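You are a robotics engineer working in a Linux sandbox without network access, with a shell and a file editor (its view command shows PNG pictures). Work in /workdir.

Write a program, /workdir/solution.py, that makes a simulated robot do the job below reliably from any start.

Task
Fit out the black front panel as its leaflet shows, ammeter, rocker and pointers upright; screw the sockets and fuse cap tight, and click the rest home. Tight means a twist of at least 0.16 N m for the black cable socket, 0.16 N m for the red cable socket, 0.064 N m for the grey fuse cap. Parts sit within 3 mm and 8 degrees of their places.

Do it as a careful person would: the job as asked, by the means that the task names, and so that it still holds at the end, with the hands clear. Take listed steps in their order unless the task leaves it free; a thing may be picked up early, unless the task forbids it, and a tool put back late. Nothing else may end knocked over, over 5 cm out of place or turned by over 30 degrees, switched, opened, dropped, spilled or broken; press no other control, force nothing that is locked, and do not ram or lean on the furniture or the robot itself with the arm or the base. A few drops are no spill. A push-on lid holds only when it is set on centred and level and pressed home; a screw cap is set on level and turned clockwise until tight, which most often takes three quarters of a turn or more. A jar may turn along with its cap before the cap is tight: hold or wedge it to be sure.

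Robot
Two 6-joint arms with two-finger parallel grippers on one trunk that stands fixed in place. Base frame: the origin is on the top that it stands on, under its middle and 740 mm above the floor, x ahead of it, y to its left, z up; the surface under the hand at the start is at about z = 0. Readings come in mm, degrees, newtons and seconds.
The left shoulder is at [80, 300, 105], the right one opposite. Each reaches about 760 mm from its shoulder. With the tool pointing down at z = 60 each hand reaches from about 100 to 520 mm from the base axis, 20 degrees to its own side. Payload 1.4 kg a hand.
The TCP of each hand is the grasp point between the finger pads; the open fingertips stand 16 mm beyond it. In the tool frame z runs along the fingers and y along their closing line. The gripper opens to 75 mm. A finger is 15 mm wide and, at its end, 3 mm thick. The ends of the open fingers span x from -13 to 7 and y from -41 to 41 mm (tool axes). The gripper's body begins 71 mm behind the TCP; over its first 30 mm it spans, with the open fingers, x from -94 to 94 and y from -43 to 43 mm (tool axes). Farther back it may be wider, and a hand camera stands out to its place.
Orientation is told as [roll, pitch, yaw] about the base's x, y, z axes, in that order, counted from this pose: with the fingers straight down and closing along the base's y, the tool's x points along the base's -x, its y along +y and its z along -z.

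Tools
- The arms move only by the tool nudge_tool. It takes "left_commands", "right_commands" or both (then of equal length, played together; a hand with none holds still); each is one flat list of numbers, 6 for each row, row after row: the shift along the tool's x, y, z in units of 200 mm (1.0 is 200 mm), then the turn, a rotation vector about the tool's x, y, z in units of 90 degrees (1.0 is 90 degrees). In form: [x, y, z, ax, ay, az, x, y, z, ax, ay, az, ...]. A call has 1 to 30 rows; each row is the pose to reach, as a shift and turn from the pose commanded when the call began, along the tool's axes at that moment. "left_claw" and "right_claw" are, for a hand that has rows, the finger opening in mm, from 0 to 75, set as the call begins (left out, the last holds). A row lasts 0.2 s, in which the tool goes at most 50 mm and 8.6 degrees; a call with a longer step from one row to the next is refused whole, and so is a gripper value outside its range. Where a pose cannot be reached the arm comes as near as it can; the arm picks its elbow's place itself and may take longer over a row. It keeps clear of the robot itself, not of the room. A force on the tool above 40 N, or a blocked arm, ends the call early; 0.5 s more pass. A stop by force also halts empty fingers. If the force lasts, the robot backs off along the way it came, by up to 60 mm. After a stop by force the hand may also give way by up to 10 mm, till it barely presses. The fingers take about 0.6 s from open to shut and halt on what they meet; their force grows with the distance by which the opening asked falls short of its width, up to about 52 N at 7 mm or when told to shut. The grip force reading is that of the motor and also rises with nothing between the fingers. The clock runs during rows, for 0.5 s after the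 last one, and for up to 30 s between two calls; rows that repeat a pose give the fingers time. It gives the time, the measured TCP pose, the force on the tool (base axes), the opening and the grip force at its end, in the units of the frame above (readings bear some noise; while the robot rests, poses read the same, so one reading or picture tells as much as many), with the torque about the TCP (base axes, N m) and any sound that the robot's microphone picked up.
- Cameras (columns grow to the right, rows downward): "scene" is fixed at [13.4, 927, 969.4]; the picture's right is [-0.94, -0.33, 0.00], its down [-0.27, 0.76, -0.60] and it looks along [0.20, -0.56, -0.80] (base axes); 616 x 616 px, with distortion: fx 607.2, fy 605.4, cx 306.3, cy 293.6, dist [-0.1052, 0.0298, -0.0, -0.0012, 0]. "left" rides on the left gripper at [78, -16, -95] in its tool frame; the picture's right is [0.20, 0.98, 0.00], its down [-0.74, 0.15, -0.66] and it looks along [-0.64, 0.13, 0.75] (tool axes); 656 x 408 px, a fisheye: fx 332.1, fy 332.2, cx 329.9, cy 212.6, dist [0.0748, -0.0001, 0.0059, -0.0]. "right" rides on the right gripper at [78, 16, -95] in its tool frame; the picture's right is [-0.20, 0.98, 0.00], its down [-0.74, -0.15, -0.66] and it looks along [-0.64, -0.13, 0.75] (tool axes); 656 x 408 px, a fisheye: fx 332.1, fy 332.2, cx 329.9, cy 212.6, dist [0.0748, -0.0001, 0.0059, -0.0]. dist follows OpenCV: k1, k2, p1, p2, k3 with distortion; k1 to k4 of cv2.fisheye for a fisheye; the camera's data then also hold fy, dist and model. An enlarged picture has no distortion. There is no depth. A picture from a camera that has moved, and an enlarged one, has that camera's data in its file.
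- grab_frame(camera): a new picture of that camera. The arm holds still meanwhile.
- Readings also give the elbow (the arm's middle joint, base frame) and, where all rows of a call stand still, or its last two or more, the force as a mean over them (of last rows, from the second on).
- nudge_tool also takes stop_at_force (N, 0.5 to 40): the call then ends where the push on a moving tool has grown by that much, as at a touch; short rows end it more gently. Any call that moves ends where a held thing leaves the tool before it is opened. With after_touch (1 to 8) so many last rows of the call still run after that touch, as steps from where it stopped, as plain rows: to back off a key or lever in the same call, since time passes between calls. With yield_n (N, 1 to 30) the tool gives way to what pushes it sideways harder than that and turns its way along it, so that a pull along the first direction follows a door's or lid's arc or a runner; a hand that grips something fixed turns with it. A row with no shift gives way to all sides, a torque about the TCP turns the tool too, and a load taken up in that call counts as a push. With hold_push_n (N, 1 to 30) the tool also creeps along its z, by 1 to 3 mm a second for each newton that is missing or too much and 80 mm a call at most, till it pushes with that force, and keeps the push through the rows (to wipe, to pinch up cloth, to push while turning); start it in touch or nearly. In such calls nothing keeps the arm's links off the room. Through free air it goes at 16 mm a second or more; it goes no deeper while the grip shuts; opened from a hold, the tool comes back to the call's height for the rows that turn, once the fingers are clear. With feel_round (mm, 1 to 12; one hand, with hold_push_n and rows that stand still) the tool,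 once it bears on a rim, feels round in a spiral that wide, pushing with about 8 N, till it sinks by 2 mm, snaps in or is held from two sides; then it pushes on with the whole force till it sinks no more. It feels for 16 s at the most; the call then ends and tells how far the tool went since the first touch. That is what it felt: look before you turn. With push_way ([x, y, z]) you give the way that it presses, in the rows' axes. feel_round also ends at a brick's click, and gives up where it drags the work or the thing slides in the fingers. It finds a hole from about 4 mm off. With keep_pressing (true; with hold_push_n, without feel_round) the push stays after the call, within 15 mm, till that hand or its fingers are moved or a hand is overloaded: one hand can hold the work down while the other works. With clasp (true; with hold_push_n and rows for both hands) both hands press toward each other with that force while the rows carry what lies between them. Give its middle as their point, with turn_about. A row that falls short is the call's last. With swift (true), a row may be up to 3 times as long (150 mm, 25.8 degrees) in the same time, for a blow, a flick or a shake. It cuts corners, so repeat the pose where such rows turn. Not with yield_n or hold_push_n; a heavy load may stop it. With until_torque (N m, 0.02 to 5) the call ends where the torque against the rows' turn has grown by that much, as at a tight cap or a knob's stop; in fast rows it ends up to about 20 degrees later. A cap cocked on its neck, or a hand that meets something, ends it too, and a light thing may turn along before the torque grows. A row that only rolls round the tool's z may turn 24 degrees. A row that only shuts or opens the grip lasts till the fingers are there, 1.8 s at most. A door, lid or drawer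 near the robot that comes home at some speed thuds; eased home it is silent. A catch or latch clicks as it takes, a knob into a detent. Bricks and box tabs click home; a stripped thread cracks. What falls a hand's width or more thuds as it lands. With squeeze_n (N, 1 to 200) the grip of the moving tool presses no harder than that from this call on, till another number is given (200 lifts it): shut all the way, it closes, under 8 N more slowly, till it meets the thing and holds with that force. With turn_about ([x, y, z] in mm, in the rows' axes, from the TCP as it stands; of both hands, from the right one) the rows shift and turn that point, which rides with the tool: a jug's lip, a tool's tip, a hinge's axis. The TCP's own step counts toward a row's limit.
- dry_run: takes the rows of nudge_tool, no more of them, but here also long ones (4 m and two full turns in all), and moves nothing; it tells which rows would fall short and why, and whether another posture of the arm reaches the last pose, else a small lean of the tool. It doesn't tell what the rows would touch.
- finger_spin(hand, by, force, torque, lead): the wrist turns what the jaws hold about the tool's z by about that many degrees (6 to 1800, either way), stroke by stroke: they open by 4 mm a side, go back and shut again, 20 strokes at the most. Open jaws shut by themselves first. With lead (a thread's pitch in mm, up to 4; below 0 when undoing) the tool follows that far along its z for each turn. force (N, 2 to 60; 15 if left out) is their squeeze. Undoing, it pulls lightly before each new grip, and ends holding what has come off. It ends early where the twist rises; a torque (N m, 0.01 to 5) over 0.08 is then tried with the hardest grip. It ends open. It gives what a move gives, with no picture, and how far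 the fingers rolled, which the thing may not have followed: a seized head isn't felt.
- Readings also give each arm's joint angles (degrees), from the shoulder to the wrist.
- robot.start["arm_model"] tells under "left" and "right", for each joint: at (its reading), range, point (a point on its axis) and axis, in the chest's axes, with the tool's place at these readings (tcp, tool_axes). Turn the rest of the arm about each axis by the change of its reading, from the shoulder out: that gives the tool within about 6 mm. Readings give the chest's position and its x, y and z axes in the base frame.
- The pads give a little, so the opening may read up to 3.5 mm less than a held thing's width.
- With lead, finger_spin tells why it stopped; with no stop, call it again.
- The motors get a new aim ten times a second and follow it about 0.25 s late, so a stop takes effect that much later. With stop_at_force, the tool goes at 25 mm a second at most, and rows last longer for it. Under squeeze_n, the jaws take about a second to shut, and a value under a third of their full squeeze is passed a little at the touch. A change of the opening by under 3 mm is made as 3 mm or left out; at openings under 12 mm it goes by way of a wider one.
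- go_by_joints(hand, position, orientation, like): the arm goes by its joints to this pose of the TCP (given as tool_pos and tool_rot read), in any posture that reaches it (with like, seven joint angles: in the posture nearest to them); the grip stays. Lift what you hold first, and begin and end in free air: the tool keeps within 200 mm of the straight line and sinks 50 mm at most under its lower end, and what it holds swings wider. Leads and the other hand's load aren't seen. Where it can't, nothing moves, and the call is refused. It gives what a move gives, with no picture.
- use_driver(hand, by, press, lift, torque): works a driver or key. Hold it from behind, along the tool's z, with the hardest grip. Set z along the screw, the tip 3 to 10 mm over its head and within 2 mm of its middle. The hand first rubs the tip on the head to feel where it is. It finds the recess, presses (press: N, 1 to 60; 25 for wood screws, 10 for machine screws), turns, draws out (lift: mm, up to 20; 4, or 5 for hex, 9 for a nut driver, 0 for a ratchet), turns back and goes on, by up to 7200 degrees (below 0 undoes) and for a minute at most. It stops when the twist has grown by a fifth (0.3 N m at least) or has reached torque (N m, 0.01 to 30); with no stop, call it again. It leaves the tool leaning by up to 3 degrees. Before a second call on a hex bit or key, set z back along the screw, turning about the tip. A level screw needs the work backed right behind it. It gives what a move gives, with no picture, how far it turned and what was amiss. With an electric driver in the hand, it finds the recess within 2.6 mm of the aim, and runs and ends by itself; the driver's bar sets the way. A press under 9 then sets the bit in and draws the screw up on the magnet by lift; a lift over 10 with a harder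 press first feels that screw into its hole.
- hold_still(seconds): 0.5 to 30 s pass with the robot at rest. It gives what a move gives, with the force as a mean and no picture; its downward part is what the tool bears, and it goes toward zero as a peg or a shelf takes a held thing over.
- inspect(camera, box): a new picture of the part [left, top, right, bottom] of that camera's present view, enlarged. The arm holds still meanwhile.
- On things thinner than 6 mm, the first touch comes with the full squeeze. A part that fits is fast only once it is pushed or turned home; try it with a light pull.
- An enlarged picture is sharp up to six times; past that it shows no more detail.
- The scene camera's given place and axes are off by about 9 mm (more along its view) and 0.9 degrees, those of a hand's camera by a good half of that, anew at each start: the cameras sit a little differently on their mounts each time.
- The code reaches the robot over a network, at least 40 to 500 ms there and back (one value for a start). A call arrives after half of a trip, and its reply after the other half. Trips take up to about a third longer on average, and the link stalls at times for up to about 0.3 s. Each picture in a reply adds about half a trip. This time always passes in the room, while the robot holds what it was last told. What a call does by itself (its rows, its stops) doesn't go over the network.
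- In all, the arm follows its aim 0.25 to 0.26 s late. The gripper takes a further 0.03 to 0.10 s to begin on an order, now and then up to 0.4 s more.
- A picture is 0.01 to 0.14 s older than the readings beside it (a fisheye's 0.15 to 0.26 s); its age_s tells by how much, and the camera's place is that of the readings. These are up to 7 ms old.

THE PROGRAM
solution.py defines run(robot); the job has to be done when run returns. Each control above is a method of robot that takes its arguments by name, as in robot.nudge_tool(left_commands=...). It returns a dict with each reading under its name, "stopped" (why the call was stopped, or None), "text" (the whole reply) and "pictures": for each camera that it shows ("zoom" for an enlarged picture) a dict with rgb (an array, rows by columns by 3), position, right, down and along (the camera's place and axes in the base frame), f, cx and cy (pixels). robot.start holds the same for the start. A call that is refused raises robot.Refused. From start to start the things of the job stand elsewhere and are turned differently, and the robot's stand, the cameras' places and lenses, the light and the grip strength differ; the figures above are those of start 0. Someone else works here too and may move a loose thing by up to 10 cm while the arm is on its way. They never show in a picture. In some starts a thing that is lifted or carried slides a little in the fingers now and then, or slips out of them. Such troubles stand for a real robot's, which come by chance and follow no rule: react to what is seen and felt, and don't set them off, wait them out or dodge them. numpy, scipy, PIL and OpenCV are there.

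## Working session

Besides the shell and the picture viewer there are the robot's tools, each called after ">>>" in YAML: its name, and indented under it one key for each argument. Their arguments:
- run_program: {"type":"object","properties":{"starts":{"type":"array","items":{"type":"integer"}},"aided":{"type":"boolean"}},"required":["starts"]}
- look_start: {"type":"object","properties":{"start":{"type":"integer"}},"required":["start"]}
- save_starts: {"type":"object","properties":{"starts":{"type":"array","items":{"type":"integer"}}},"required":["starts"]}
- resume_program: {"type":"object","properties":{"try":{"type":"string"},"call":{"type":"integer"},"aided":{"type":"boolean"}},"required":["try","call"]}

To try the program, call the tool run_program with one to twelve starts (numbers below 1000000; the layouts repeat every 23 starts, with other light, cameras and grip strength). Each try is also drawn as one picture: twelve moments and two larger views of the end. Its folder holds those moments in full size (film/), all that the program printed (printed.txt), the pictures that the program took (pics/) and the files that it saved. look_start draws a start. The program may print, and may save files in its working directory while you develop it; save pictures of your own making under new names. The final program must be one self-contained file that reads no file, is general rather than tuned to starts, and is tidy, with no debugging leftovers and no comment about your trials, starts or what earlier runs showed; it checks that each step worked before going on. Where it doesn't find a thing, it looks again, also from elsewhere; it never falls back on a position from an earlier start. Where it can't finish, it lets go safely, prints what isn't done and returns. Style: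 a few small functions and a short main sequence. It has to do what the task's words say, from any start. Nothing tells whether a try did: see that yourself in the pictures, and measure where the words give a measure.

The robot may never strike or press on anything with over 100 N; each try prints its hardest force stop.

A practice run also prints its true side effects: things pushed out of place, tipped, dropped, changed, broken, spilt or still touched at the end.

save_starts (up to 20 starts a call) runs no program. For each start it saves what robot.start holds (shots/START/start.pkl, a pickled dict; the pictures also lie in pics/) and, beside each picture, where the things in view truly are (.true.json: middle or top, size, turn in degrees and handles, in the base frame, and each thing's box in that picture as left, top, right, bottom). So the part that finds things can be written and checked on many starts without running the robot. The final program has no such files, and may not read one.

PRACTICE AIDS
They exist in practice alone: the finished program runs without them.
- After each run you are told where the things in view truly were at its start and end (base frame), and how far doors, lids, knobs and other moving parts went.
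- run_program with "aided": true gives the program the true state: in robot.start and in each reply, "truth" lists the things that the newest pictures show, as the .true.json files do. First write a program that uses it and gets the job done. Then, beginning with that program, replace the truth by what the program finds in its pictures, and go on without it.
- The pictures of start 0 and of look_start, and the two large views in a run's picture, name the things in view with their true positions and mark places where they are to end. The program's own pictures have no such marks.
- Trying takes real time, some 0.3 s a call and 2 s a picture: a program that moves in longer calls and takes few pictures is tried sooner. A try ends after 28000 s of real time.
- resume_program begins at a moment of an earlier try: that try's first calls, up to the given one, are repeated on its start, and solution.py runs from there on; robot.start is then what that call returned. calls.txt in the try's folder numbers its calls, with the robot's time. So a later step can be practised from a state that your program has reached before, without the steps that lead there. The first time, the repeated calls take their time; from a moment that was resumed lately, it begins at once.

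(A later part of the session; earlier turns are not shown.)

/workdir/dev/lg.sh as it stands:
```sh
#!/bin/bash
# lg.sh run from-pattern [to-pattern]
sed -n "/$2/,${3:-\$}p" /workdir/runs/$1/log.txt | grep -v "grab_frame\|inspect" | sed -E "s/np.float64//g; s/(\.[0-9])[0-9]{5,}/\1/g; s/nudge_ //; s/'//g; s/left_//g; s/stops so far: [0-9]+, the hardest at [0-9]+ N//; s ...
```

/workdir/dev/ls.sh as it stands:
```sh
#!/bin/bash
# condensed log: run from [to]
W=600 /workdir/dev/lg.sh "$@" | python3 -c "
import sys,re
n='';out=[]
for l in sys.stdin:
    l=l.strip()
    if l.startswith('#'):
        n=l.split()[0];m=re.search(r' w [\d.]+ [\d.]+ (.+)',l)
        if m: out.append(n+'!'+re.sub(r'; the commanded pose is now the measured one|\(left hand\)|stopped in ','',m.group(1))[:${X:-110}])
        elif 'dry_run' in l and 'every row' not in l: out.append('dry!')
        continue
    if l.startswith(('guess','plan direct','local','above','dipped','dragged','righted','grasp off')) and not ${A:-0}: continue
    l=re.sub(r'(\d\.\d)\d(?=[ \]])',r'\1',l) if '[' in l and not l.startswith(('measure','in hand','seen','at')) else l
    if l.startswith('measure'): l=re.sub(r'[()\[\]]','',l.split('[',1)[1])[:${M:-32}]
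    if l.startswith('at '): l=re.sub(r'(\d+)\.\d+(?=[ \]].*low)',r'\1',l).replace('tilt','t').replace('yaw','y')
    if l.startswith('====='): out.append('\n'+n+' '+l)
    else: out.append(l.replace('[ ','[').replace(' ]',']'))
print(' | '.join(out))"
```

>>> run_program:
  starts: [0,1,3,5,6,7,9,10,14,15,16,17]
  aided: true

```text
start 0: the program ran to its end; ended at 1378 s after 1012 calls; force stops 0; side effects: none; picture: runs/027_start0/film.png
truly, at the start (base frame, mm): panel fuse middle [250.0, 160.0, 19.0], turned 104.0 degrees; ammeter middle [388.0, 633.0, 18.0], turned -103.0 degrees; mains rocker middle [363.0, 223.0, 17.0], turned -92.0 degrees; green lamp lens middle [132.0, 339.0, 8.0], turned 52.0 degrees; yellow lamp lens middle [454.0, 132.0, 8.0], turned 40.0 degrees; black cable socket middle [409.0, 738.0, 17.0], turned -79.0 degrees; red cable socket middle [100.0, 463.0, 17.0], turned 90.0 degrees; grey fuse cap middle [166.0, 605.0, 10.0], turned -132.0 degrees; red pointer knob middle [278.0, 700.0, 11.0], turned -130.0 degrees; blue pointer knob middle [426.0, 283.0, 11.0], turned -34.0 degrees; red scrap tray middle [300.0, -340.0, 15.0], turned -90.0 degrees; red guard knob middle [220.0, -235.0, 9.0], turned 180.0 degrees; panel leaflet middle [568.0, 458.0, 133.0], turned -93.0 degrees; drive leaflet middle [579.0, -125.0, 133.0], turned -90.0 degrees; worn drive roller middle [410.0, 45.0, 6.0], turned -90.0 degrees; yellow roller knob middle [340.0, 45.0, 9.0], turned 180.0 degrees
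truly, at the end (base frame, mm): ammeter middle [393.0, 495.0, 46.0], turned -90.0 degrees; mains rocker middle [327.0, 388.0, 49.0], turned -90.0 degrees; green lamp lens middle [132.0, 339.0, 8.0], turned 52.0 degrees; yellow lamp lens middle [397.0, 386.0, 53.0], turned 150.0 degrees; black cable socket middle [250.0, 510.0, 51.0], turned -173.0 degrees; red cable socket middle [250.0, 390.0, 51.0], turned 7.0 degrees; grey fuse cap middle [250.0, 450.0, 68.0], turned 111.0 degrees; red pointer knob middle [323.0, 504.0, 63.0], turned -91.0 degrees; blue pointer knob middle [323.0, 446.0, 63.0], turned -91.0 degrees; red scrap tray middle [300.0, -340.0, 15.0], turned -90.0 degrees; red guard knob middle [220.0, -235.0, 9.0], turned 180.0 degrees; drive leaflet middle [579.0, -125.0, 133.0], turned -90.0 degrees; clear roller guard middle [215.0, -115.0, 6.0], turned -90.0 degrees; yellow roller knob middle [340.0, 45.0, 9.0], turned 180.0 degrees; new drive roller middle [250.0, 45.0, 6.0], turned -65.0 degrees; panel leaflet middle [568.0, 458.0, 133.0], turned -93.0 degrees
green lens: there is no room to take the green lens
green lens: there is no room to take the green lens
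green lens: there is no room to take the green lens
green lens: there is no room to take the green lens
green lens: there is no room to take the green lens
green lens: there is no room to take the green lens
green lens: there is no room to take the green lens
green lens: there is no room to take the green lens
green lens: there is no room to take the green lens
green lens: there is no room to take the green lens
yellow lens: the yellow lens did not go in
yellow lens: the yellow lens did not go in
yellow lens: the yellow lens did not go in
black socket: the hand is held up

start 1: the program ran to its end; ended at 1260 s after 780 calls; force stops 0; side effects: none; picture: runs/027_start1/film.png
truly, at the start (base frame, mm): panel fuse middle [132.0, 107.0, 19.0], turned -100.0 degrees; ammeter middle [375.0, 546.0, 18.0], turned 172.0 degrees; mains rocker middle [397.0, 155.0, 12.0], turned 123.0 degrees; green lamp lens middle [128.0, 370.0, 8.0], turned 124.0 degrees; yellow lamp lens middle [240.0, 89.0, 8.0], turned -149.0 degrees; black cable socket middle [129.0, 505.0, 17.0], turned 13.0 degrees; grey fuse cap middle [102.0, 656.0, 10.0], turned 63.0 degrees; red pointer knob middle [346.0, 629.0, 11.0], turned -118.0 degrees; drive leaflet middle [529.0, -175.0, 133.0], turned -90.0 degrees; red scrap tray middle [250.0, -390.0, 15.0], turned -90.0 degrees; panel leaflet middle [525.0, 500.0, 133.0], turned -90.0 degrees; red guard knob middle [170.0, -285.0, 9.0], turned 180.0 degrees; clear roller guard middle [165.0, -165.0, 6.0], turned -90.0 degrees; worn drive roller middle [360.0, -5.0, 6.0], turned -90.0 degrees; yellow roller knob middle [290.0, -5.0, 9.0], turned 180.0 degrees; new drive roller middle [200.0, -5.0, 6.0], turned -65.0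 degrees
truly, at the end (base frame, mm): ammeter middle [343.0, 445.0, 46.0], turned -90.0 degrees; mains rocker middle [277.0, 338.0, 49.0], turned -90.0 degrees; green lamp lens middle [128.0, 370.0, 8.0], turned 124.0 degrees; yellow lamp lens middle [347.0, 336.0, 53.0], turned 7.0 degrees; black cable socket middle [200.0, 460.0, 51.0], turned -64.0 degrees; red cable socket middle [200.0, 340.0, 51.0], turned -60.0 degrees; grey fuse cap middle [200.0, 400.0, 68.0], turned 137.0 degrees; red pointer knob middle [273.0, 454.0, 63.0], turned -90.0 degrees; blue pointer knob middle [273.0, 396.0, 63.0], turned -90.0 degrees; drive leaflet middle [529.0, -175.0, 133.0], turned -90.0 degrees; red scrap tray middle [250.0, -390.0, 15.0], turned -90.0 degrees; red guard knob middle [170.0, -285.0, 9.0], turned 180.0 degrees; clear roller guard middle [165.0, -165.0, 6.0], turned -90.0 degrees; panel leaflet middle [525.0, 500.0, 133.0], turned -90.0 degrees; worn drive roller middle [360.0, -5.0, 6.0], turned -90.0 degrees; new drive roller middle [200.0, -5.0, 6.0], turned -65.0 degrees
rocker: the rocker is not fast
green lens: there is no room to take the green lens
green lens: there is no room to take the green lens
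green lens: there is no room to take the green lens
green lens: there is no room to take the green lens
green lens: there is no room to take the green lens
green lens: there is no room to take the green lens
green lens: there is no room to take the green lens
green lens: there is no room to take the green lens
green lens: there is no room to take the green lens
green lens: there is no room to take the green lens

start 3: the program ran to its end; ended at 1147 s after 617 calls; force stops 0; side effects: none; picture: runs/027_start3/film.png
truly, at the start (base frame, mm): panel fuse middle [580.0, 112.0, 19.0], turned 34.0 degrees; ammeter middle [462.0, 580.0, 18.0], turned -86.0 degrees; mains rocker middle [421.0, 135.0, 12.0], turned -70.0 degrees; green lamp lens middle [279.0, 269.0, 8.0], turned -17.0 degrees; yellow lamp lens middle [480.0, 248.0, 8.0], turned 104.0 degrees; black cable socket middle [213.0, 524.0, 17.0], turned 174.0 degrees; red cable socket middle [241.0, 183.0, 17.0], turned -133.0 degrees; grey fuse cap middle [231.0, 300.0, 10.0], turned 86.0 degrees; red pointer knob middle [394.0, 612.0, 11.0], turned 16.0 degrees; blue pointer knob middle [344.0, 175.0, 11.0], turned -94.0 degrees; red scrap tray middle [350.0, -390.0, 15.0], turned -90.0 degrees; red guard knob middle [270.0, -285.0, 9.0], turned 180.0 degrees; clear roller guard middle [265.0, -165.0, 6.0], turned -90.0 degrees; panel leaflet middle [618.0, 372.0, 133.0], turned -92.0 degrees; drive leaflet middle [629.0, -175.0, 133.0], turned -90.0 degrees; yellow roller knob middle [390.0, -5.0, 9.0], turned 180.0 degrees
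truly, at the end (base frame, mm): ammeter middle [443.0, 445.0, 46.0], turned -90.0 degrees; mains rocker middle [377.0, 338.0, 49.0], turned -90.0 degrees; green lamp lens middle [447.0, 378.0, 53.0], turned 91.0 degrees; yellow lamp lens middle [447.0, 336.0, 53.0], turned 63.0 degrees; black cable socket middle [300.0, 460.0, 51.0], turned 110.0 degrees; red cable socket middle [300.0, 340.0, 51.0], turned -59.0 degrees; grey fuse cap middle [300.0, 400.0, 68.0], turned -46.0 degrees; red pointer knob middle [373.0, 454.0, 63.0], turned -90.0 degrees; blue pointer knob middle [373.0, 396.0, 63.0], turned -89.0 degrees; red scrap tray middle [350.0, -390.0, 15.0], turned -90.0 degrees; red guard knob middle [270.0, -285.0, 9.0], turned 180.0 degrees; clear roller guard middle [265.0, -165.0, 6.0], turned -90.0 degrees; drive leaflet middle [629.0, -175.0, 133.0], turned -90.0 degrees; yellow roller knob middle [390.0, -5.0, 9.0], turned 180.0 degrees; worn drive roller middle [460.0, -5.0, 6.0], turned -90.0 degrees; panel leaflet middle [618.0, 372.0, 133.0], turned -92.0 degrees
yellow lens: the yellow lens did not go in
red knob: the red knob did not go in

start 5: the program ran to its end; ended at 1061 s after 586 calls; force stops 1, the hardest at 40 N; side effects: none; picture: runs/027_start5/film.png
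truly, at the start (base frame, mm): ammeter middle [411.0, 520.0, 18.0], turned -119.0 degrees; mains rocker middle [412.0, 22.0, 12.0], turned 61.0 degrees; green lamp lens middle [384.0, 215.0, 8.0], turned -121.0 degrees; yellow lamp lens middle [256.0, 199.0, 8.0], turned 88.0 degrees; black cable socket middle [150.0, 494.0, 17.0], turned 100.0 degrees; red cable socket middle [215.0, 257.0, 17.0], turned -114.0 degrees; grey fuse cap middle [269.0, 556.0, 10.0], turned 68.0 degrees; red pointer knob middle [218.0, 344.0, 11.0], turned -173.0 degrees; blue pointer knob middle [416.0, 114.0, 11.0], turned 34.0 degrees; red guard knob middle [270.0, -335.0, 9.0], turned 180.0 degrees; red scrap tray middle [350.0, -440.0, 15.0], turned -90.0 degrees; clear roller guard middle [265.0, -215.0, 6.0], turned -90.0 degrees; panel leaflet middle [620.0, 352.0, 133.0], turned -90.0 degrees; drive leaflet middle [629.0, -225.0, 133.0], turned -90.0 degrees; yellow roller knob middle [390.0, -55.0, 9.0], turned 180.0 degrees; worn drive roller middle [460.0, -55.0, 6.0], turned -90.0 degrees
truly, at the end (base frame, mm): ammeter middle [443.0, 395.0, 46.0], turned -90.0 degrees; mains rocker middle [377.0, 288.0, 49.0], turned -90.0 degrees; green lamp lens middle [447.0, 328.0, 53.0], turned -77.0 degrees; yellow lamp lens middle [447.0, 286.0, 53.0], turned -81.0 degrees; black cable socket middle [300.0, 410.0, 51.0], turned -49.0 degrees; red cable socket middle [300.0, 290.0, 51.0], turned -155.0 degrees; grey fuse cap middle [300.0, 350.0, 68.0], turned -136.0 degrees; red pointer knob middle [373.0, 404.0, 63.0], turned -89.0 degrees; blue pointer knob middle [373.0, 346.0, 63.0], turned -89.0 degrees; red guard knob middle [270.0, -335.0, 9.0], turned 180.0 degrees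; red scrap tray middle [350.0, -440.0, 15.0], turned -90.0 degrees; clear roller guard middle [265.0, -215.0, 6.0], turned -90.0 degrees; drive leaflet middle [629.0, -225.0, 133.0], turned -90.0 degrees; yellow roller knob middle [390.0, -55.0, 9.0], turned 180.0 degrees; worn drive roller middle [460.0, -55.0, 6.0], turned -90.0 degrees; new drive roller middle [300.0, -55.0, 6.0], turned -65.0 degrees
green lens: stopped in row 2 (left hand): the force on the tool passed its limit at 40 N (the readings are from after the stop); the commanded pose is now the measured one

start 6: the program ran to its end; ended at 1387 s after 691 calls; force stops 1, the hardest at 40 N; side effects: none; picture: runs/027_start6/film.png
truly, at the start (base frame, mm): panel fuse middle [423.0, 182.0, 19.0], turned 101.0 degrees; ammeter middle [413.0, 582.0, 18.0], turned -57.0 degrees; mains rocker middle [460.0, 133.0, 12.0], turned 96.0 degrees; green lamp lens middle [170.0, 205.0, 8.0], turned 74.0 degrees; yellow lamp lens middle [327.0, 118.0, 8.0], turned -8.0 degrees; black cable socket middle [273.0, 544.0, 17.0], turned 150.0 degrees; red cable socket middle [295.0, 191.0, 17.0], turned -76.0 degrees; grey fuse cap middle [396.0, 657.0, 10.0], turned 169.0 degrees; red pointer knob middle [442.0, 662.0, 11.0], turned -91.0 degrees; blue pointer knob middle [172.0, 365.0, 11.0], turned -169.0 degrees; red scrap tray middle [350.0, -390.0, 15.0], turned -90.0 degrees; red guard knob middle [270.0, -285.0, 9.0], turned 180.0 degrees; clear roller guard middle [265.0, -165.0, 6.0], turned -90.0 degrees; drive leaflet middle [629.0, -175.0, 133.0], turned -90.0 degrees; yellow roller knob middle [390.0, -5.0, 9.0], turned 180.0 degrees; worn drive roller middle [460.0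, -5.0, 6.0], turned -90.0 degrees
truly, at the end (base frame, mm): ammeter middle [443.0, 445.0, 46.0], turned -91.0 degrees; mains rocker middle [377.0, 338.0, 49.0], turned -90.0 degrees; green lamp lens middle [391.0, 298.0, 20.0], turned -3.0 degrees; yellow lamp lens middle [447.0, 336.0, 53.0], turned 100.0 degrees; black cable socket middle [300.0, 460.0, 51.0], turned -53.0 degrees; red cable socket middle [300.0, 340.0, 51.0], turned -121.0 degrees; grey fuse cap middle [300.0, 400.0, 68.0], turned -80.0 degrees; red pointer knob middle [373.0, 454.0, 63.0], turned -89.0 degrees; blue pointer knob middle [373.0, 396.0, 63.0], turned -91.0 degrees; red scrap tray middle [350.0, -390.0, 15.0], turned -90.0 degrees; red guard knob middle [270.0, -285.0, 9.0], turned 180.0 degrees; clear roller guard middle [265.0, -165.0, 6.0], turned -90.0 degrees; drive leaflet middle [629.0, -175.0, 133.0], turned -90.0 degrees; yellow roller knob middle [390.0, -5.0, 9.0], turned 180.0 degrees; panel leaflet middle [618.0, 377.0, 133.0], turned -91.0 degrees; worn drive roller middle [460.0, -5.0, 6.0], turned -90.0 degrees
green lens: stopped in row 3 (left hand): the force on the tool passed its limit at 40 N (the readings are from after the stop); the commanded pose is now the measured one
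green lens: stopped in row 4 (left hand): the held thing left the tool; the commanded pose is now the measured one
green lens: the green lens is not to be found
fuse: the fuse did not go in
red knob: the red knob did not go in
red knob: the red knob did not go in
red knob: the red knob did not go in
red knob: the red knob did not go in

start 7: the program ran to its end; ended at 1204 s after 599 calls; force stops 0; side effects: none; picture: runs/027_start7/film.png
truly, at the start (base frame, mm): panel fuse middle [226.0, 513.0, 19.0], turned 150.0 degrees; ammeter middle [433.0, 569.0, 18.0], turned -131.0 degrees; mains rocker middle [463.0, 222.0, 12.0], turned 102.0 degrees; green lamp lens middle [183.0, 288.0, 8.0], turned -118.0 degrees; yellow lamp lens middle [291.0, 137.0, 8.0], turned -170.0 degrees; black cable socket middle [270.0, 563.0, 17.0], turned -55.0 degrees; red cable socket middle [246.0, 263.0, 17.0], turned 176.0 degrees; grey fuse cap middle [351.0, 529.0, 10.0], turned -12.0 degrees; red pointer knob middle [315.0, 636.0, 11.0], turned -130.0 degrees; blue pointer knob middle [349.0, 164.0, 11.0], turned -49.0 degrees; red scrap tray middle [350.0, -390.0, 15.0], turned -90.0 degrees; red guard knob middle [270.0, -285.0, 9.0], turned 180.0 degrees; clear roller guard middle [265.0, -165.0, 6.0], turned -90.0 degrees; drive leaflet middle [629.0, -175.0, 133.0], turned -90.0 degrees; yellow roller knob middle [390.0, -5.0, 9.0], turned 180.0 degrees; worn drive roller middle [460.0, -5.0, 6.0], turned -90.0 degrees
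truly, at the end (base frame, mm): ammeter middle [443.0, 445.0, 46.0], turned -90.0 degrees; mains rocker middle [377.0, 338.0, 49.0], turned -91.0 degrees; green lamp lens middle [447.0, 378.0, 53.0], turned 38.0 degrees; yellow lamp lens middle [447.0, 336.0, 53.0], turned 2.0 degrees; black cable socket middle [300.0, 460.0, 51.0], turned -65.0 degrees; red cable socket middle [300.0, 340.0, 51.0], turned -175.0 degrees; grey fuse cap middle [300.0, 400.0, 68.0], turned 1.0 degrees; red pointer knob middle [373.0, 454.0, 63.0], turned -90.0 degrees; blue pointer knob middle [373.0, 396.0, 63.0], turned -90.0 degrees; red scrap tray middle [350.0, -390.0, 15.0], turned -90.0 degrees; red guard knob middle [270.0, -285.0, 9.0], turned 180.0 degrees; clear roller guard middle [265.0, -165.0, 6.0], turned -90.0 degrees; drive leaflet middle [629.0, -175.0, 133.0], turned -90.0 degrees; yellow roller knob middle [390.0, -5.0, 9.0], turned 180.0 degrees; worn drive roller middle [460.0, -5.0, 6.0], turned -90.0 degrees; panel leaflet middle [613.0, 382.0, 133.0], turned -91.0 degrees
yellow lens: the yellow lens did not go in

start 9: the program ran to its end; ended at 1232 s after 636 calls; force stops 0; side effects: none; picture: runs/027_start9/film.png
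truly, at the start (base frame, mm): panel fuse middle [256.0, 136.0, 19.0], turned -143.0 degrees; ammeter middle [375.0, 604.0, 18.0], turned 145.0 degrees; mains rocker middle [489.0, 187.0, 12.0], turned 78.0 degrees; green lamp lens middle [378.0, 154.0, 8.0], turned 94.0 degrees; yellow lamp lens middle [330.0, 174.0, 8.0], turned 59.0 degrees; black cable socket middle [229.0, 659.0, 17.0], turned -80.0 degrees; red cable socket middle [418.0, 232.0, 17.0], turned -118.0 degrees; grey fuse cap middle [110.0, 664.0, 10.0], turned 85.0 degrees; red pointer knob middle [120.0, 447.0, 11.0], turned -129.0 degrees; blue pointer knob middle [327.0, 319.0, 11.0], turned 88.0 degrees; red scrap tray middle [300.0, -340.0, 15.0], turned -90.0 degrees; red guard knob middle [220.0, -235.0, 9.0], turned 180.0 degrees; panel leaflet middle [579.0, 465.0, 133.0], turned -90.0 degrees; drive leaflet middle [579.0, -125.0, 133.0], turned -90.0 degrees; worn drive roller middle [410.0, 45.0, 6.0], turned -90.0 degrees; yellow roller knob middle [340.0, 45.0, 9.0], turned 180.0 degrees
truly, at the end (base frame, mm): ammeter middle [393.0, 495.0, 46.0], turned -90.0 degrees; mains rocker middle [327.0, 388.0, 49.0], turned -91.0 degrees; green lamp lens middle [397.0, 428.0, 53.0], turned 164.0 degrees; yellow lamp lens middle [397.0, 386.0, 53.0], turned -76.0 degrees; black cable socket middle [250.0, 510.0, 51.0], turned 77.0 degrees; red cable socket middle [250.0, 390.0, 51.0], turned -174.0 degrees; grey fuse cap middle [250.0, 450.0, 68.0], turned -130.0 degrees; red pointer knob middle [323.0, 504.0, 63.0], turned -90.0 degrees; blue pointer knob middle [323.0, 446.0, 63.0], turned -90.0 degrees; red scrap tray middle [300.0, -340.0, 15.0], turned -90.0 degrees; drive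 leaflet middle [579.0, -125.0, 133.0], turned -90.0 degrees; clear roller guard middle [215.0, -115.0, 6.0], turned -90.0 degrees; yellow roller knob middle [340.0, 45.0, 9.0], turned 180.0 degrees; new drive roller middle [250.0, 45.0, 6.0], turned -65.0 degrees; panel leaflet middle [579.0, 465.0, 133.0], turned -90.0 degrees; worn drive roller middle [410.0, 45.0, 6.0], turned -90.0 degrees
rocker: the rocker is not fast
fuse cap: the fuse cap is not where it was
fuse cap: the fuse cap did not go in

start 10: the program ran to its end; ended at 1238 s after 647 calls; force stops 0; side effects: none; picture: runs/027_start10/film.png
truly, at the start (base frame, mm): panel fuse middle [235.0, 288.0, 19.0], turned 71.0 degrees; ammeter middle [437.0, 456.0, 18.0], turned 142.0 degrees; mains rocker middle [465.0, 89.0, 12.0], turned 31.0 degrees; green lamp lens middle [588.0, 80.0, 8.0], turned -167.0 degrees; yellow lamp lens middle [373.0, 173.0, 8.0], turned -27.0 degrees; black cable socket middle [357.0, 490.0, 17.0], turned -139.0 degrees; red cable socket middle [91.0, 86.0, 17.0], turned -171.0 degrees; grey fuse cap middle [146.0, 440.0, 10.0], turned 58.0 degrees; red pointer knob middle [159.0, 510.0, 11.0], turned 25.0 degrees; blue pointer knob middle [214.0, 173.0, 11.0], turned 96.0 degrees; clear roller guard middle [265.0, -265.0, 6.0], turned -90.0 degrees; red guard knob middle [270.0, -385.0, 9.0], turned 180.0 degrees; panel leaflet middle [619.0, 348.0, 133.0], turned -89.0 degrees; yellow roller knob middle [390.0, -105.0, 9.0], turned 180.0 degrees; drive leaflet middle [629.0, -275.0, 133.0], turned -90.0 degrees; red scrap tray middle [350.0, -490.0, 15.0], turned -90.0 degrees
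truly, at the end (base frame, mm): ammeter middle [443.0, 345.0, 46.0], turned -90.0 degrees; mains rocker middle [377.0, 238.0, 49.0], turned -89.0 degrees; green lamp lens middle [447.0, 278.0, 53.0], turned 63.0 degrees; yellow lamp lens middle [447.0, 236.0, 53.0], turned 104.0 degrees; black cable socket middle [300.0, 360.0, 51.0], turned -85.0 degrees; red cable socket middle [300.0, 240.0, 51.0], turned -104.0 degrees; grey fuse cap middle [300.0, 300.0, 68.0], turned -80.0 degrees; red pointer knob middle [373.0, 354.0, 63.0], turned -89.0 degrees; blue pointer knob middle [373.0, 296.0, 63.0], turned -89.0 degrees; clear roller guard middle [265.0, -265.0, 6.0], turned -90.0 degrees; red guard knob middle [270.0, -385.0, 9.0], turned 180.0 degrees; yellow roller knob middle [390.0, -105.0, 9.0], turned 180.0 degrees; drive leaflet middle [629.0, -275.0, 133.0], turned -90.0 degrees; red scrap tray middle [350.0, -490.0, 15.0], turned -90.0 degrees; worn drive roller middle [460.0, -105.0, 6.0], turned -90.0 degrees; new drive roller middle [300.0, -105.0, 6.0], turned -65.0 degrees
red socket: stopped in row 6 (left hand): the held thing left the tool; the commanded pose is now the measured one

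start 14: the program ran to its end; ended at 1323 s after 661 calls; force stops 0; side effects: none; picture: runs/027_start14/film.png
truly, at the start (base frame, mm): panel fuse middle [500.0, 111.0, 19.0], turned -81.0 degrees; ammeter middle [391.0, 567.0, 18.0], turned -123.0 degrees; mains rocker middle [423.0, 145.0, 12.0], turned 165.0 degrees; green lamp lens middle [252.0, 268.0, 8.0], turned 20.0 degrees; yellow lamp lens middle [472.0, 531.0, 8.0], turned -43.0 degrees; black cable socket middle [466.0, 671.0, 17.0], turned -76.0 degrees; red cable socket middle [217.0, 122.0, 17.0], turned -160.0 degrees; grey fuse cap middle [199.0, 428.0, 10.0], turned -160.0 degrees; red pointer knob middle [196.0, 487.0, 11.0], turned -41.0 degrees; blue pointer knob middle [324.0, 127.0, 11.0], turned -27.0 degrees; red scrap tray middle [350.0, -390.0, 15.0], turned -90.0 degrees; red guard knob middle [270.0, -285.0, 9.0], turned 180.0 degrees; clear roller guard middle [265.0, -165.0, 6.0], turned -90.0 degrees; drive leaflet middle [629.0, -175.0, 133.0], turned -90.0 degrees; yellow roller knob middle [390.0, -5.0, 9.0], turned 180.0 degrees; worn drive roller middle [460.0, -5.0, 6.0], turned -90.0 degrees
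truly, at the end (base frame, mm): ammeter middle [443.0, 445.0, 46.0], turned -90.0 degrees; mains rocker middle [377.0, 338.0, 49.0], turned -90.0 degrees; green lamp lens middle [447.0, 378.0, 53.0], turned -21.0 degrees; yellow lamp lens middle [447.0, 336.0, 53.0], turned -85.0 degrees; black cable socket middle [300.0, 460.0, 51.0], turned 2.0 degrees; red cable socket middle [300.0, 340.0, 51.0], turned -104.0 degrees; grey fuse cap middle [300.0, 400.0, 68.0], turned -67.0 degrees; red pointer knob middle [373.0, 454.0, 63.0], turned -89.0 degrees; blue pointer knob middle [373.0, 396.0, 63.0], turned -90.0 degrees; red scrap tray middle [350.0, -390.0, 15.0], turned -90.0 degrees; red guard knob middle [270.0, -285.0, 9.0], turned 180.0 degrees; clear roller guard middle [265.0, -165.0, 6.0], turned -90.0 degrees; drive leaflet middle [629.0, -175.0, 133.0], turned -90.0 degrees; yellow roller knob middle [390.0, -5.0, 9.0], turned 180.0 degrees; worn drive roller middle [460.0, -5.0, 6.0], turned -90.0 degrees; new drive roller middle [300.0, -5.0, 6.0], turned -65.0 degrees
green lens: the green lens is not where it was
yellow lens: the yellow lens did not go in
red knob: the red knob did not go in

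start 15: the program ran to its end; ended at 1185 s after 713 calls; force stops 0; side effects: none; picture: runs/027_start15/film.png
truly, at the start (base frame, mm): panel fuse middle [410.0, 123.0, 19.0], turned 26.0 degrees; ammeter middle [335.0, 408.0, 18.0], turned -72.0 degrees; mains rocker middle [310.0, -105.0, 12.0], turned -169.0 degrees; green lamp lens middle [381.0, 10.0, 8.0], turned -136.0 degrees; yellow lamp lens middle [194.0, 78.0, 8.0], turned -17.0 degrees; black cable socket middle [269.0, 493.0, 17.0], turned 139.0 degrees; red cable socket middle [447.0, 14.0, 17.0], turned -54.0 degrees; grey fuse cap middle [216.0, 548.0, 10.0], turned -100.0 degrees; red pointer knob middle [224.0, 430.0, 11.0], turned 14.0 degrees; blue pointer knob middle [271.0, -39.0, 11.0], turned -102.0 degrees; panel leaflet middle [558.0, 298.0, 133.0], turned -89.0 degrees; drive leaflet middle [579.0, -325.0, 133.0], turned -90.0 degrees; worn drive roller middle [410.0, -155.0, 6.0], turned -90.0 degrees; yellow roller knob middle [340.0, -155.0, 9.0], turned 180.0 degrees; clear roller guard middle [215.0, -315.0, 6.0], turned -90.0 degrees; new drive roller middle [250.0, -155.0, 6.0], turned -65.0 degrees
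truly, at the end (base frame, mm): ammeter middle [393.0, 295.0, 46.0], turned -90.0 degrees; mains rocker middle [350.0, 269.0, 66.0], turned 94.0 degrees; green lamp lens middle [397.0, 228.0, 53.0], turned 117.0 degrees; yellow lamp lens middle [397.0, 186.0, 53.0], turned 74.0 degrees; black cable socket middle [250.0, 310.0, 51.0], turned 167.0 degrees; red cable socket middle [250.0, 190.0, 51.0], turned 64.0 degrees; grey fuse cap middle [250.0, 250.0, 68.0], turned 51.0 degrees; red pointer knob middle [323.0, 304.0, 63.0], turned -90.0 degrees; blue pointer knob middle [323.0, 246.0, 63.0], turned -91.0 degrees; drive leaflet middle [579.0, -325.0, 133.0], turned -90.0 degrees; worn drive roller middle [410.0, -155.0, 6.0], turned -90.0 degrees; yellow roller knob middle [340.0, -155.0, 9.0], turned 180.0 degrees; clear roller guard middle [215.0, -315.0, 6.0], turned -90.0 degrees; new drive roller middle [250.0, -155.0, 6.0], turned -65.0 degrees; panel leaflet middle [558.0, 298.0, 133.0], turned -89.0 degrees; red guard knob middle [220.0, -435.0, 9.0], turned 180.0 degrees
rocker: stopped in row 22 (left hand): the held thing left the tool; the commanded pose is now the measured one
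rocker: the rocker is not to be found
blue knob: the blue knob did not go in
blue knob: the blue knob did not go in

start 16: the program ran to its end; ended at 1078 s after 623 calls; force stops 0; side effects: none; picture: runs/027_start16/film.png
truly, at the start (base frame, mm): panel fuse middle [279.0, 148.0, 19.0], turned -39.0 degrees; ammeter middle [361.0, 625.0, 18.0], turned -19.0 degrees; mains rocker middle [368.0, 228.0, 17.0], turned -139.0 degrees; green lamp lens middle [173.0, 227.0, 8.0], turned 108.0 degrees; yellow lamp lens middle [159.0, 412.0, 8.0], turned 29.0 degrees; black cable socket middle [377.0, 707.0, 17.0], turned 147.0 degrees; red cable socket middle [429.0, 262.0, 17.0], turned 164.0 degrees; grey fuse cap middle [433.0, 590.0, 10.0], turned -149.0 degrees; red pointer knob middle [139.0, 620.0, 11.0], turned 153.0 degrees; blue pointer knob middle [202.0, 281.0, 11.0], turned 158.0 degrees; red scrap tray middle [300.0, -340.0, 15.0], turned -90.0 degrees; red guard knob middle [220.0, -235.0, 9.0], turned 180.0 degrees; drive leaflet middle [579.0, -125.0, 133.0], turned -90.0 degrees; clear roller guard middle [215.0, -115.0, 6.0], turned -90.0 degrees; worn drive roller middle [410.0, 45.0, 6.0], turned -90.0 degrees; yellow roller knob middle [340.0, 45.0, 9.0], turned 180.0 degrees
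truly, at the end (base frame, mm): ammeter middle [393.0, 495.0, 46.0], turned -90.0 degrees; mains rocker middle [327.0, 388.0, 49.0], turned -91.0 degrees; green lamp lens middle [397.0, 428.0, 53.0], turned 119.0 degrees; yellow lamp lens middle [397.0, 386.0, 53.0], turned 165.0 degrees; black cable socket middle [250.0, 510.0, 51.0], turned -116.0 degrees; red cable socket middle [250.0, 390.0, 51.0], turned -130.0 degrees; grey fuse cap middle [250.0, 450.0, 68.0], turned -95.0 degrees; red pointer knob middle [323.0, 504.0, 63.0], turned -91.0 degrees; blue pointer knob middle [323.0, 446.0, 63.0], turned -92.0 degrees; red scrap tray middle [300.0, -340.0, 15.0], turned -90.0 degrees; red guard knob middle [220.0, -235.0, 9.0], turned 180.0 degrees; drive leaflet middle [579.0, -125.0, 133.0], turned -90.0 degrees; clear roller guard middle [215.0, -115.0, 6.0], turned -90.0 degrees; yellow roller knob middle [340.0, 45.0, 9.0], turned 180.0 degrees; new drive roller middle [250.0, 45.0, 6.0], turned -65.0 degrees; worn drive roller middle [410.0, 45.0, 6.0], turned -90.0 degrees
red knob: the red knob did not go in
red knob: the red knob did not go in

start 17: the program ran to its end; ended at 1314 s after 614 calls; force stops 0; side effects: none; picture: runs/027_start17/film.png
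truly, at the start (base frame, mm): panel fuse middle [209.0, 167.0, 19.0], turned -109.0 degrees; ammeter middle [462.0, 567.0, 18.0], turned 151.0 degrees; mains rocker middle [444.0, 270.0, 17.0], turned -91.0 degrees; green lamp lens middle [522.0, 114.0, 8.0], turned -80.0 degrees; yellow lamp lens middle [345.0, 123.0, 8.0], turned 175.0 degrees; black cable socket middle [209.0, 527.0, 17.0], turned 141.0 degrees; red cable socket middle [215.0, 418.0, 17.0], turned 10.0 degrees; grey fuse cap middle [329.0, 544.0, 10.0], turned -43.0 degrees; red pointer knob middle [367.0, 672.0, 11.0], turned 98.0 degrees; blue pointer knob middle [128.0, 380.0, 11.0], turned -142.0 degrees; red scrap tray middle [350.0, -390.0, 15.0], turned -90.0 degrees; red guard knob middle [270.0, -285.0, 9.0], turned 180.0 degrees; clear roller guard middle [265.0, -165.0, 6.0], turned -90.0 degrees; drive leaflet middle [629.0, -175.0, 133.0], turned -90.0 degrees; yellow roller knob middle [390.0, -5.0, 9.0], turned 180.0 degrees; worn drive roller middle [460.0, -5.0, 6.0], turned -90.0 degrees
truly, at the end (base frame, mm): ammeter middle [443.0, 445.0, 46.0], turned -90.0 degrees; mains rocker middle [377.0, 338.0, 49.0], turned -90.0 degrees; green lamp lens middle [447.0, 378.0, 53.0], turned 90.0 degrees; yellow lamp lens middle [447.0, 336.0, 53.0], turned 102.0 degrees; black cable socket middle [300.0, 460.0, 51.0], turned 124.0 degrees; red cable socket middle [300.0, 340.0, 51.0], turned -90.0 degrees; grey fuse cap middle [300.0, 400.0, 68.0], turned -48.0 degrees; red pointer knob middle [373.0, 454.0, 63.0], turned -91.0 degrees; blue pointer knob middle [373.0, 396.0, 63.0], turned -89.0 degrees; red scrap tray middle [350.0, -390.0, 15.0], turned -90.0 degrees; red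 guard knob middle [270.0, -285.0, 9.0], turned 180.0 degrees; clear roller guard middle [265.0, -165.0, 6.0], turned -90.0 degrees; drive leaflet middle [629.0, -175.0, 133.0], turned -90.0 degrees; yellow roller knob middle [390.0, -5.0, 9.0], turned 180.0 degrees; worn drive roller middle [460.0, -5.0, 6.0], turned -90.0 degrees; new drive roller middle [300.0, -5.0, 6.0], turned -65.0 degrees
blue knob: the blue knob did not go in
```

```bash
cd /workdir; for s in 5 6; do echo "--- $s"; W=220 dev/lg.sh 027_start$s "===== green lens" "/MISHAP/" | tail -12; done; echo "--- 6 cont"; A=1 X=80 dev/ls.sh 027_start6 "MISHAP stopped in row 3" "/left the tool/" | cut -c1-1200; echo "--- 15"; A=1 X=80 dev/ls.sh 027_start15 "===== rocker" "/MISHAP/" | cut -c1-1800; W=200 dev/lg.sh 027_start15 "===== rocker" "/MISHAP/" | tail -5; python3 tmp/f7.py 027
```

```text
--- 5
===== green lens
#120 21 {claw: 75} t 249.4 [386.5 232.1 119.8] F [1.1 -0.3 0.2] Tz 0.02 w 74.5 0.1 
measure green lens [(green lens 0.32) (yellow lens 0.18) (fuse cap 0.12)]
at [ 10.54 -138.05 -42.48] low -0.32 tilt -0.09 yaw 59.91 0.74
plan 37.41 12.27 lean 100.0 tilt 5.0 pad [-0. -0. 4.] open 28.94 detour
#122 7 {claw: (28.9)} t 253.9 [397.8 225.3 67.8] F [0.8 -0.7 0.9] Tz 0.02 w 28.7 0.1 
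shows 0.8
confirm [-0. 1.08 -0.26] [-0.18 0.17 -0.1 ] 0.28 0.77
#124 3 t 255.4 [396.2 226.7 40.6] F [-0.5 -0.1 0.8] Tz -0.01 w 28.7 0.1 
#125 2 t 256.6 [395.0 226.0 26.8] F [-0.3 -0.9 1.3] Tz -0.03 w 28.7 0.0 / stopped in row 2 (left hand): the force on the tool passed its limit at 40 N (the readings are from after the stop); the commanded pose is now the
MISHAP stopped in row 2 (left hand): the force on the tool passed its limit at 40 N (the readings are from after the stop); the commanded pose is now the measured one
--- 6
#144 dry_run left hand would fall short: row 3 (row 3: the arm would meet the robots body; short by 45.0 mm and 0.0 degrees; another posture of the arm reaches th
#145 dry_run left hand would fall short: row 3 (row 3: the arm would meet the robots body; short by 44.0 mm and 0.0 degrees; another posture of the arm reaches th
#146 dry_run left hand would fall short: row 3 (row 3: the arm would meet the robots body; short by 38.0 mm and 0.0 degrees; another posture of the arm reaches th
#147 dry_run every row is in reach
plan 16.07 14.11 lean 65.0 tilt -30.03 pad [-0. 0. 23.5] open 29.7 direct
#148 30 {claw: (29.7)} t 334.7 [231.8 186.1 142.3] F [0.8 0.2 -0.3] Tz -0.05 w 29.9 0.1 
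#149 8 {claw: (29.7)} t 337.1 [179.3 230.0 62.1] F [0.5 -0.7 0.4] Tz 0.01 w 29.9 0.0 
shows 1.0
confirm [-3.11 1.82 -0.17] [ 1.2 -0.2 0.15] 0.53 0.51
#151 3 t 338.9 [175.0 232.9 38.0] F [1.7 -2.0 0.9] Tz 0.04 w 29.9 0.1 
#152 3 t 340.4 [171.8 223.7 21.0] F [-0.5 -0.5 0.8] Tz 0.01 w 29.9 0.0 / stopped in row 3 (left hand): the force on the tool passed its limit at 40 N (the readings are from after the stop); the commanded pose is now the 
MISHAP stopped in row 3 (left hand): the force on the tool passed its limit at 40 N (the readings are from after the stop); the commanded pose is now the measured one
--- 6 cont
MISHAP stopped in row 3 (left hand): the force on the tool passed its limit at 40 N (the readings are from after the stop); the commanded pose is now the measured one | green lens 0.46 green lens 0.16  | at [-203 -196 -42] low -0.42 t -0.1 y -104.2 0.64 | dry! | dry! | dry! | dry! | plan 15.2 13.2 lean 70.0 tilt -25.6 pad [-0. 0. 23.5] open 29.7 direct | shows 1.0 | confirm [-3.0 1.1 -0.1] [1.0 -0.6 0.1] 0.5 0.53 | grasp off [-0.5 0.0 -1.2 -0.0 -0.3 -0.2] | in hand [-0.27 1.27 -1.12 0.48 0.27 -0.07] 0.66 lean 70.27 pad [-0.85 -1.05 25.56] | #176!/ row 4 : the held thing left the tool
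--- 15

 ===== rocker | rocker 0.5 rocker 0.46 rocker 0. | at [-14 -356 -38] low -0.11 t 0.1 y 100.64 0.59 | plan 38.8 6.6 lean -90.0 tilt -5.4 pad [0. -0. 23.5] open 40.0 detour | shows 1.0 | confirm [-0.6 -0.6 0.3] [-0.2 0.0 -0.1] 0.6 0.57 | grasp off [-0.5 -0.6 1.2 0.0 0.1 0.1] | in hand [-1.19 -2.05 -2.19 0.65 0.34 -1.] 0.64 lean -90.65 pad [1.03 1.12 25.13] | down off [0.4 -0.5 3.5 0.3 0.1 -0.4] at [330.9 447.4 12.2] 0.0 | rocker 0.63 rocker 0.55 rocker 0 | at [19 195 -38] low -0.69 t 0.14 y -121.25 0.53 | plan 21.8 9.3 lean -35.0 tilt 47.0 pad [0. 0. 23.5] open 46.0 detour | shows 1.0 | confirm [3.6 -2.5 -0.0] [-0.7 3.2 -0.2] 0.3 0.66 | grasp off [1.5 -1.0 1.2 0.0 0.3 -0.0] | in hand [-0.8 1.45 4.31 0.82 -1. -0.18] 0.83 lean -35.82 pad [1.14 -3.12 19.09] | down off [0.4 0.7 0.2 -0.0 0.2 -0.1] at [255.5 403.1 16.7] 1.0 | rocker 0.57 rocker 0.31 red knob | at [-52 150 -33] low -0.34 t 1.0 y -122.97 0.51 | plan 4.2 2.4 lean 0.0 tilt 0.3 pad [0. 0. 23.5] open 46.0 direct | shows 1.0 | confirm [0.0 -1.6 -0.3] [-0.4 0.8 0.2] 0.5 0.52 | grasp off [0.5 0.0 0.7 0.0 0.1 -0.1] | in hand [-1.08 1.46 -2.04 1.75 0.12 -0.14] 0.56 lean -1.75 pad [1.04 -1.29 24.89] | #115!row 22 : the held thing left the tool | MISHAP stopped in row 22 (left hand): the held thing left the tool; the commanded pose is now the measured one
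#112 3 {claw: 0.0 squeeze_n: 40} t 231.1 [270.6 405.4 35.4] F [-0.7 -0.9 -0.4] Tz 0.06 w 31.0 35.1 
#113 4 t 232.5 [270.4 404.2 79.3] F [0.2 0.5 -0.7] Tz 0.02 w 31.0 35.6 
in hand [-1.08 1.46 -2.04 1.75 0.12 -0.14] 0.56 lean -1.75 pad [ 1.04 -1.29 24.89]
#115 30 t 239.0 [299.9 262.6 141.5] F [-1.7 0.4 -2.2] Tz -0.01 w 3.0 0.1 stopped in row 22 (left hand): the held thing left the tool; the commanded pose is now the measured one
MISHAP stopped in row 22 (left hand): the held thing left the tool; the commanded pose is now the measured one
0 yel 523 L0 90.6 h [13.2 0.8 41.7] -0.2 12.8 (35, 35) | f [ 2.9 0.8 45.9] 4.2 F13 (7, 38) (8, 33) (8, 32) -2.15
0 yel 589 L0 89.7 h [14.9 2.3 48.3 ] -0.4 13.7 (26, 43) | f [ 2.8 3.1 48.0] 4.2 F14 (7, 43) (8, 38) (8, 38) 1.35
1 yel 247 L0 84.3 h [16.4 3.5 43.2] -0.1 13.0 (30, 38) | f [ 4.7 4.7 46.4] 4.4 F13 (5, 41) (6, 38) (6, 37) 5.72
10 gre 155 L0 85.1 h [13.8 -0.3 41.9] -0.6 10.2 (29, 35) | f [ 2.2 0.6 46.7] 3.7 F15 (7, 41) (8, 34) (8, 33) -2.81
10 yel 213 L0 84.7 h [14.8 0.0 39.5] -0.4 14.5 (36, 34) | f [ 2.6 1.5 46.0] 3.8 F13 (5, 41) (6, 35) (6, 35) -0.37
14 gre 178 L0 90.0 h [14.3 1.4 42.4] -0.3 10.3 (31, 34) | f [ 1.9 0.1 48.0] 3.4 F14 (6, 41) (7, 32) (8, 32) -1.5
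14 yel 235 L0 85.2 h [14.2 -0.4 39.3] -0.3 12.8 (34, 33) | f [ 3.1 -0.0 45.9] 4.6 F13 (7, 40) (7, 35) (7, 35) 1.87
15 gre 210 L0 80.4 h [16.2 0.4 42.7] -0.2 9.8 (32, 36) | f [ 5.8 1.7 47. ] 4.9 F11 (5, 40) (5, 35) (5, 35) 0.62
15 yel 251 L0 89.3 h [14.6 0.7 51.8] -0.0 10.4 (23, 45) | f [ 2.5 0.4 50.0] 4.3 F13 (5, 46) (5, 34) (5, 34) 0.61
16 gre 135 L0 85.1 h [15.3 -0.1 39.9] -0.2 12.4 (35, 33) | f [ 3.7 0.5 46.2 ] 4.3 F14 (6, 39) (6, 35) (6, 35) -0.19
16 yel 191 L0 84.6 h [14.4 1.4 45.2] -0.2 13.6 (24, 38) | f [ 3.5 1.2 47.8 ] 4.3 F14 (6, 40) (6, 37) (6, 37) 0.05
17 gre 138 L0 89.8 h [15.1 3.1 50.0] 0.4 14.3 (26, 43) | f [ 4.1 4.0 54.0] 4.3 F13 (1, 49) (2, 36) (2, 36) 3.83
17 yel 195 L0 87.9 h [15.6 1.4 48.0] -0.0 12.7 (25, 42) | f [ 4.2 3.2 47.7] 4.3 F12 (6, 42) (6, 33) (6, 33) 0.7
3 gre 157 L0 89.9 h [15.5 0.1 45.1 ] 0.1 12.8 (25, 39) | f [ 4.3 0.8 47.4] 4.7 F13 (7, 42) (6, 35) (6, 35) -0.27
3 yel 213 L0 90.4 h [15.8 0.5 39.4 ] 0.2 13.4 (32, 34) | f [ 4.5 0.9 43.5] 4.7 F12 (6, 38) (5, 34) (6, 33) 0.76
3 fus 428 L0 52.1 h [22.9 -0.9 44.5] 0.5 17.6 (38, 40) | f [ 4.3 -1.5 46.8] -5.7 F13 (7, 40) (8, 35) (8, 34) 3.18
5 gre 160 L0 84.2 h [14.8 1.2 48.7] -0.5 12.7 (24, 43) | f [ 3.7 2.6 49.3 ] 3.9 F13 (8, 44) (8, 34) (8, 34) -2.56
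5 yel 218 L0 84.9 h [14.5 0.4 48.1] -0.2 13.0 (24, 42) | f [ 3.8 1.6 49.8] 4.9 F13 (9, 44) (8, 33) (8, 33) -2.12
6 yel 251 L0 81.9 h [14.0 0.1 49.6] -0.5 14.2 (27, 43) | f [ 1.4 0.9 47.6] 4.3 F13 (6, 42) (6, 32) (6, 32) -0.35
7 gre 160 L0 65.4 h [12.0 -0.4 44.5] -0.5 8.8 (16, 41) | f [ 4.6 -2.5 42.6] 5.6 F10 (18, 39) (20, 35) (20, 35) 30.73
7 yel 214 L0 70.3 h [13.2 -0.8 42.4] -0.7 12.9 (19, 38) | f [ 7.2 -3.1 44.3] 5.2 F13 (16, 40) (17, 35) (17, 35) 21.83
9 gre 154 L0 84.6 h [15.1 0.4 41.7] -0.4 14.1 (29, 36) | f [ 7.4 0.3 44.5] 5.8 F9 (0, 38) (1, 36) (1, 35) 5.75
9 yel 191 L0 89.4 h [15.8 -2.1 40.4] 0.0 11.1 (35, 36) | f [ 3.7 -3.5 45.8] 5.4 F13 (5, 41) (5, 35) (5, 35) 1.32
```

```bash
cd /workdir; ls; ls dev; wc -l dev/*.py; cat dev/build.sh; ls tries | tail -20
```

```text
dev
log.txt
pics
runs
shots
solution.py
start0
tmp
arm.py
bench.py
blob.py
blob.sh
build.sh
e1.py
e10.py
e11.py
e12.py
e13.py
e14.py
e2.py
e3.py
e4.py
e5.py
e6.py
e7.py
e8.py
e9.py
geo.py
ins.sh
job.py
kin.py
kin0.py
lg.sh
lib0.py
ls.sh
main.py
match.py
models.py
mont.py
panel.py
parts.py
plan.py
t1.py
t2.py
t3.py
t4.py
t5.py
tail.py
u2.py
util.py
v1
v2
v3
v4
v5
vis.py
   185 dev/arm.py
   221 dev/bench.py
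     1 dev/blob.py
    16 dev/e1.py
    71 dev/e10.py
    65 dev/e11.py
    16 dev/e12.py
    28 dev/e13.py
    44 dev/e14.py
    19 dev/e2.py
     9 dev/e3.py
    29 dev/e4.py
    25 dev/e5.py
    12 dev/e6.py
    32 dev/e7.py
    13 dev/e8.py
    17 dev/e9.py
    53 dev/geo.py
   281 dev/job.py
    85 dev/kin.py
    19 dev/kin0.py
    73 dev/lib0.py
    12 dev/main.py
    91 dev/match.py
    31 dev/models.py
    12 dev/mont.py
    52 dev/panel.py
    91 dev/parts.py
   303 dev/plan.py
     5 dev/t1.py
    64 dev/t2.py
    18 dev/t3.py
    43 dev/t4.py
    17 dev/t5.py
    56 dev/tail.py
    80 dev/u2.py
    21 dev/util.py
   213 dev/vis.py
  2423 total
#!/bin/bash
# build.sh parts... -> solution.py
cd /workdir/dev; for f in "$@"; do cat $f.py; echo; echo; done > ../solution.pyls: cannot access 'tries': No such file or directory
```

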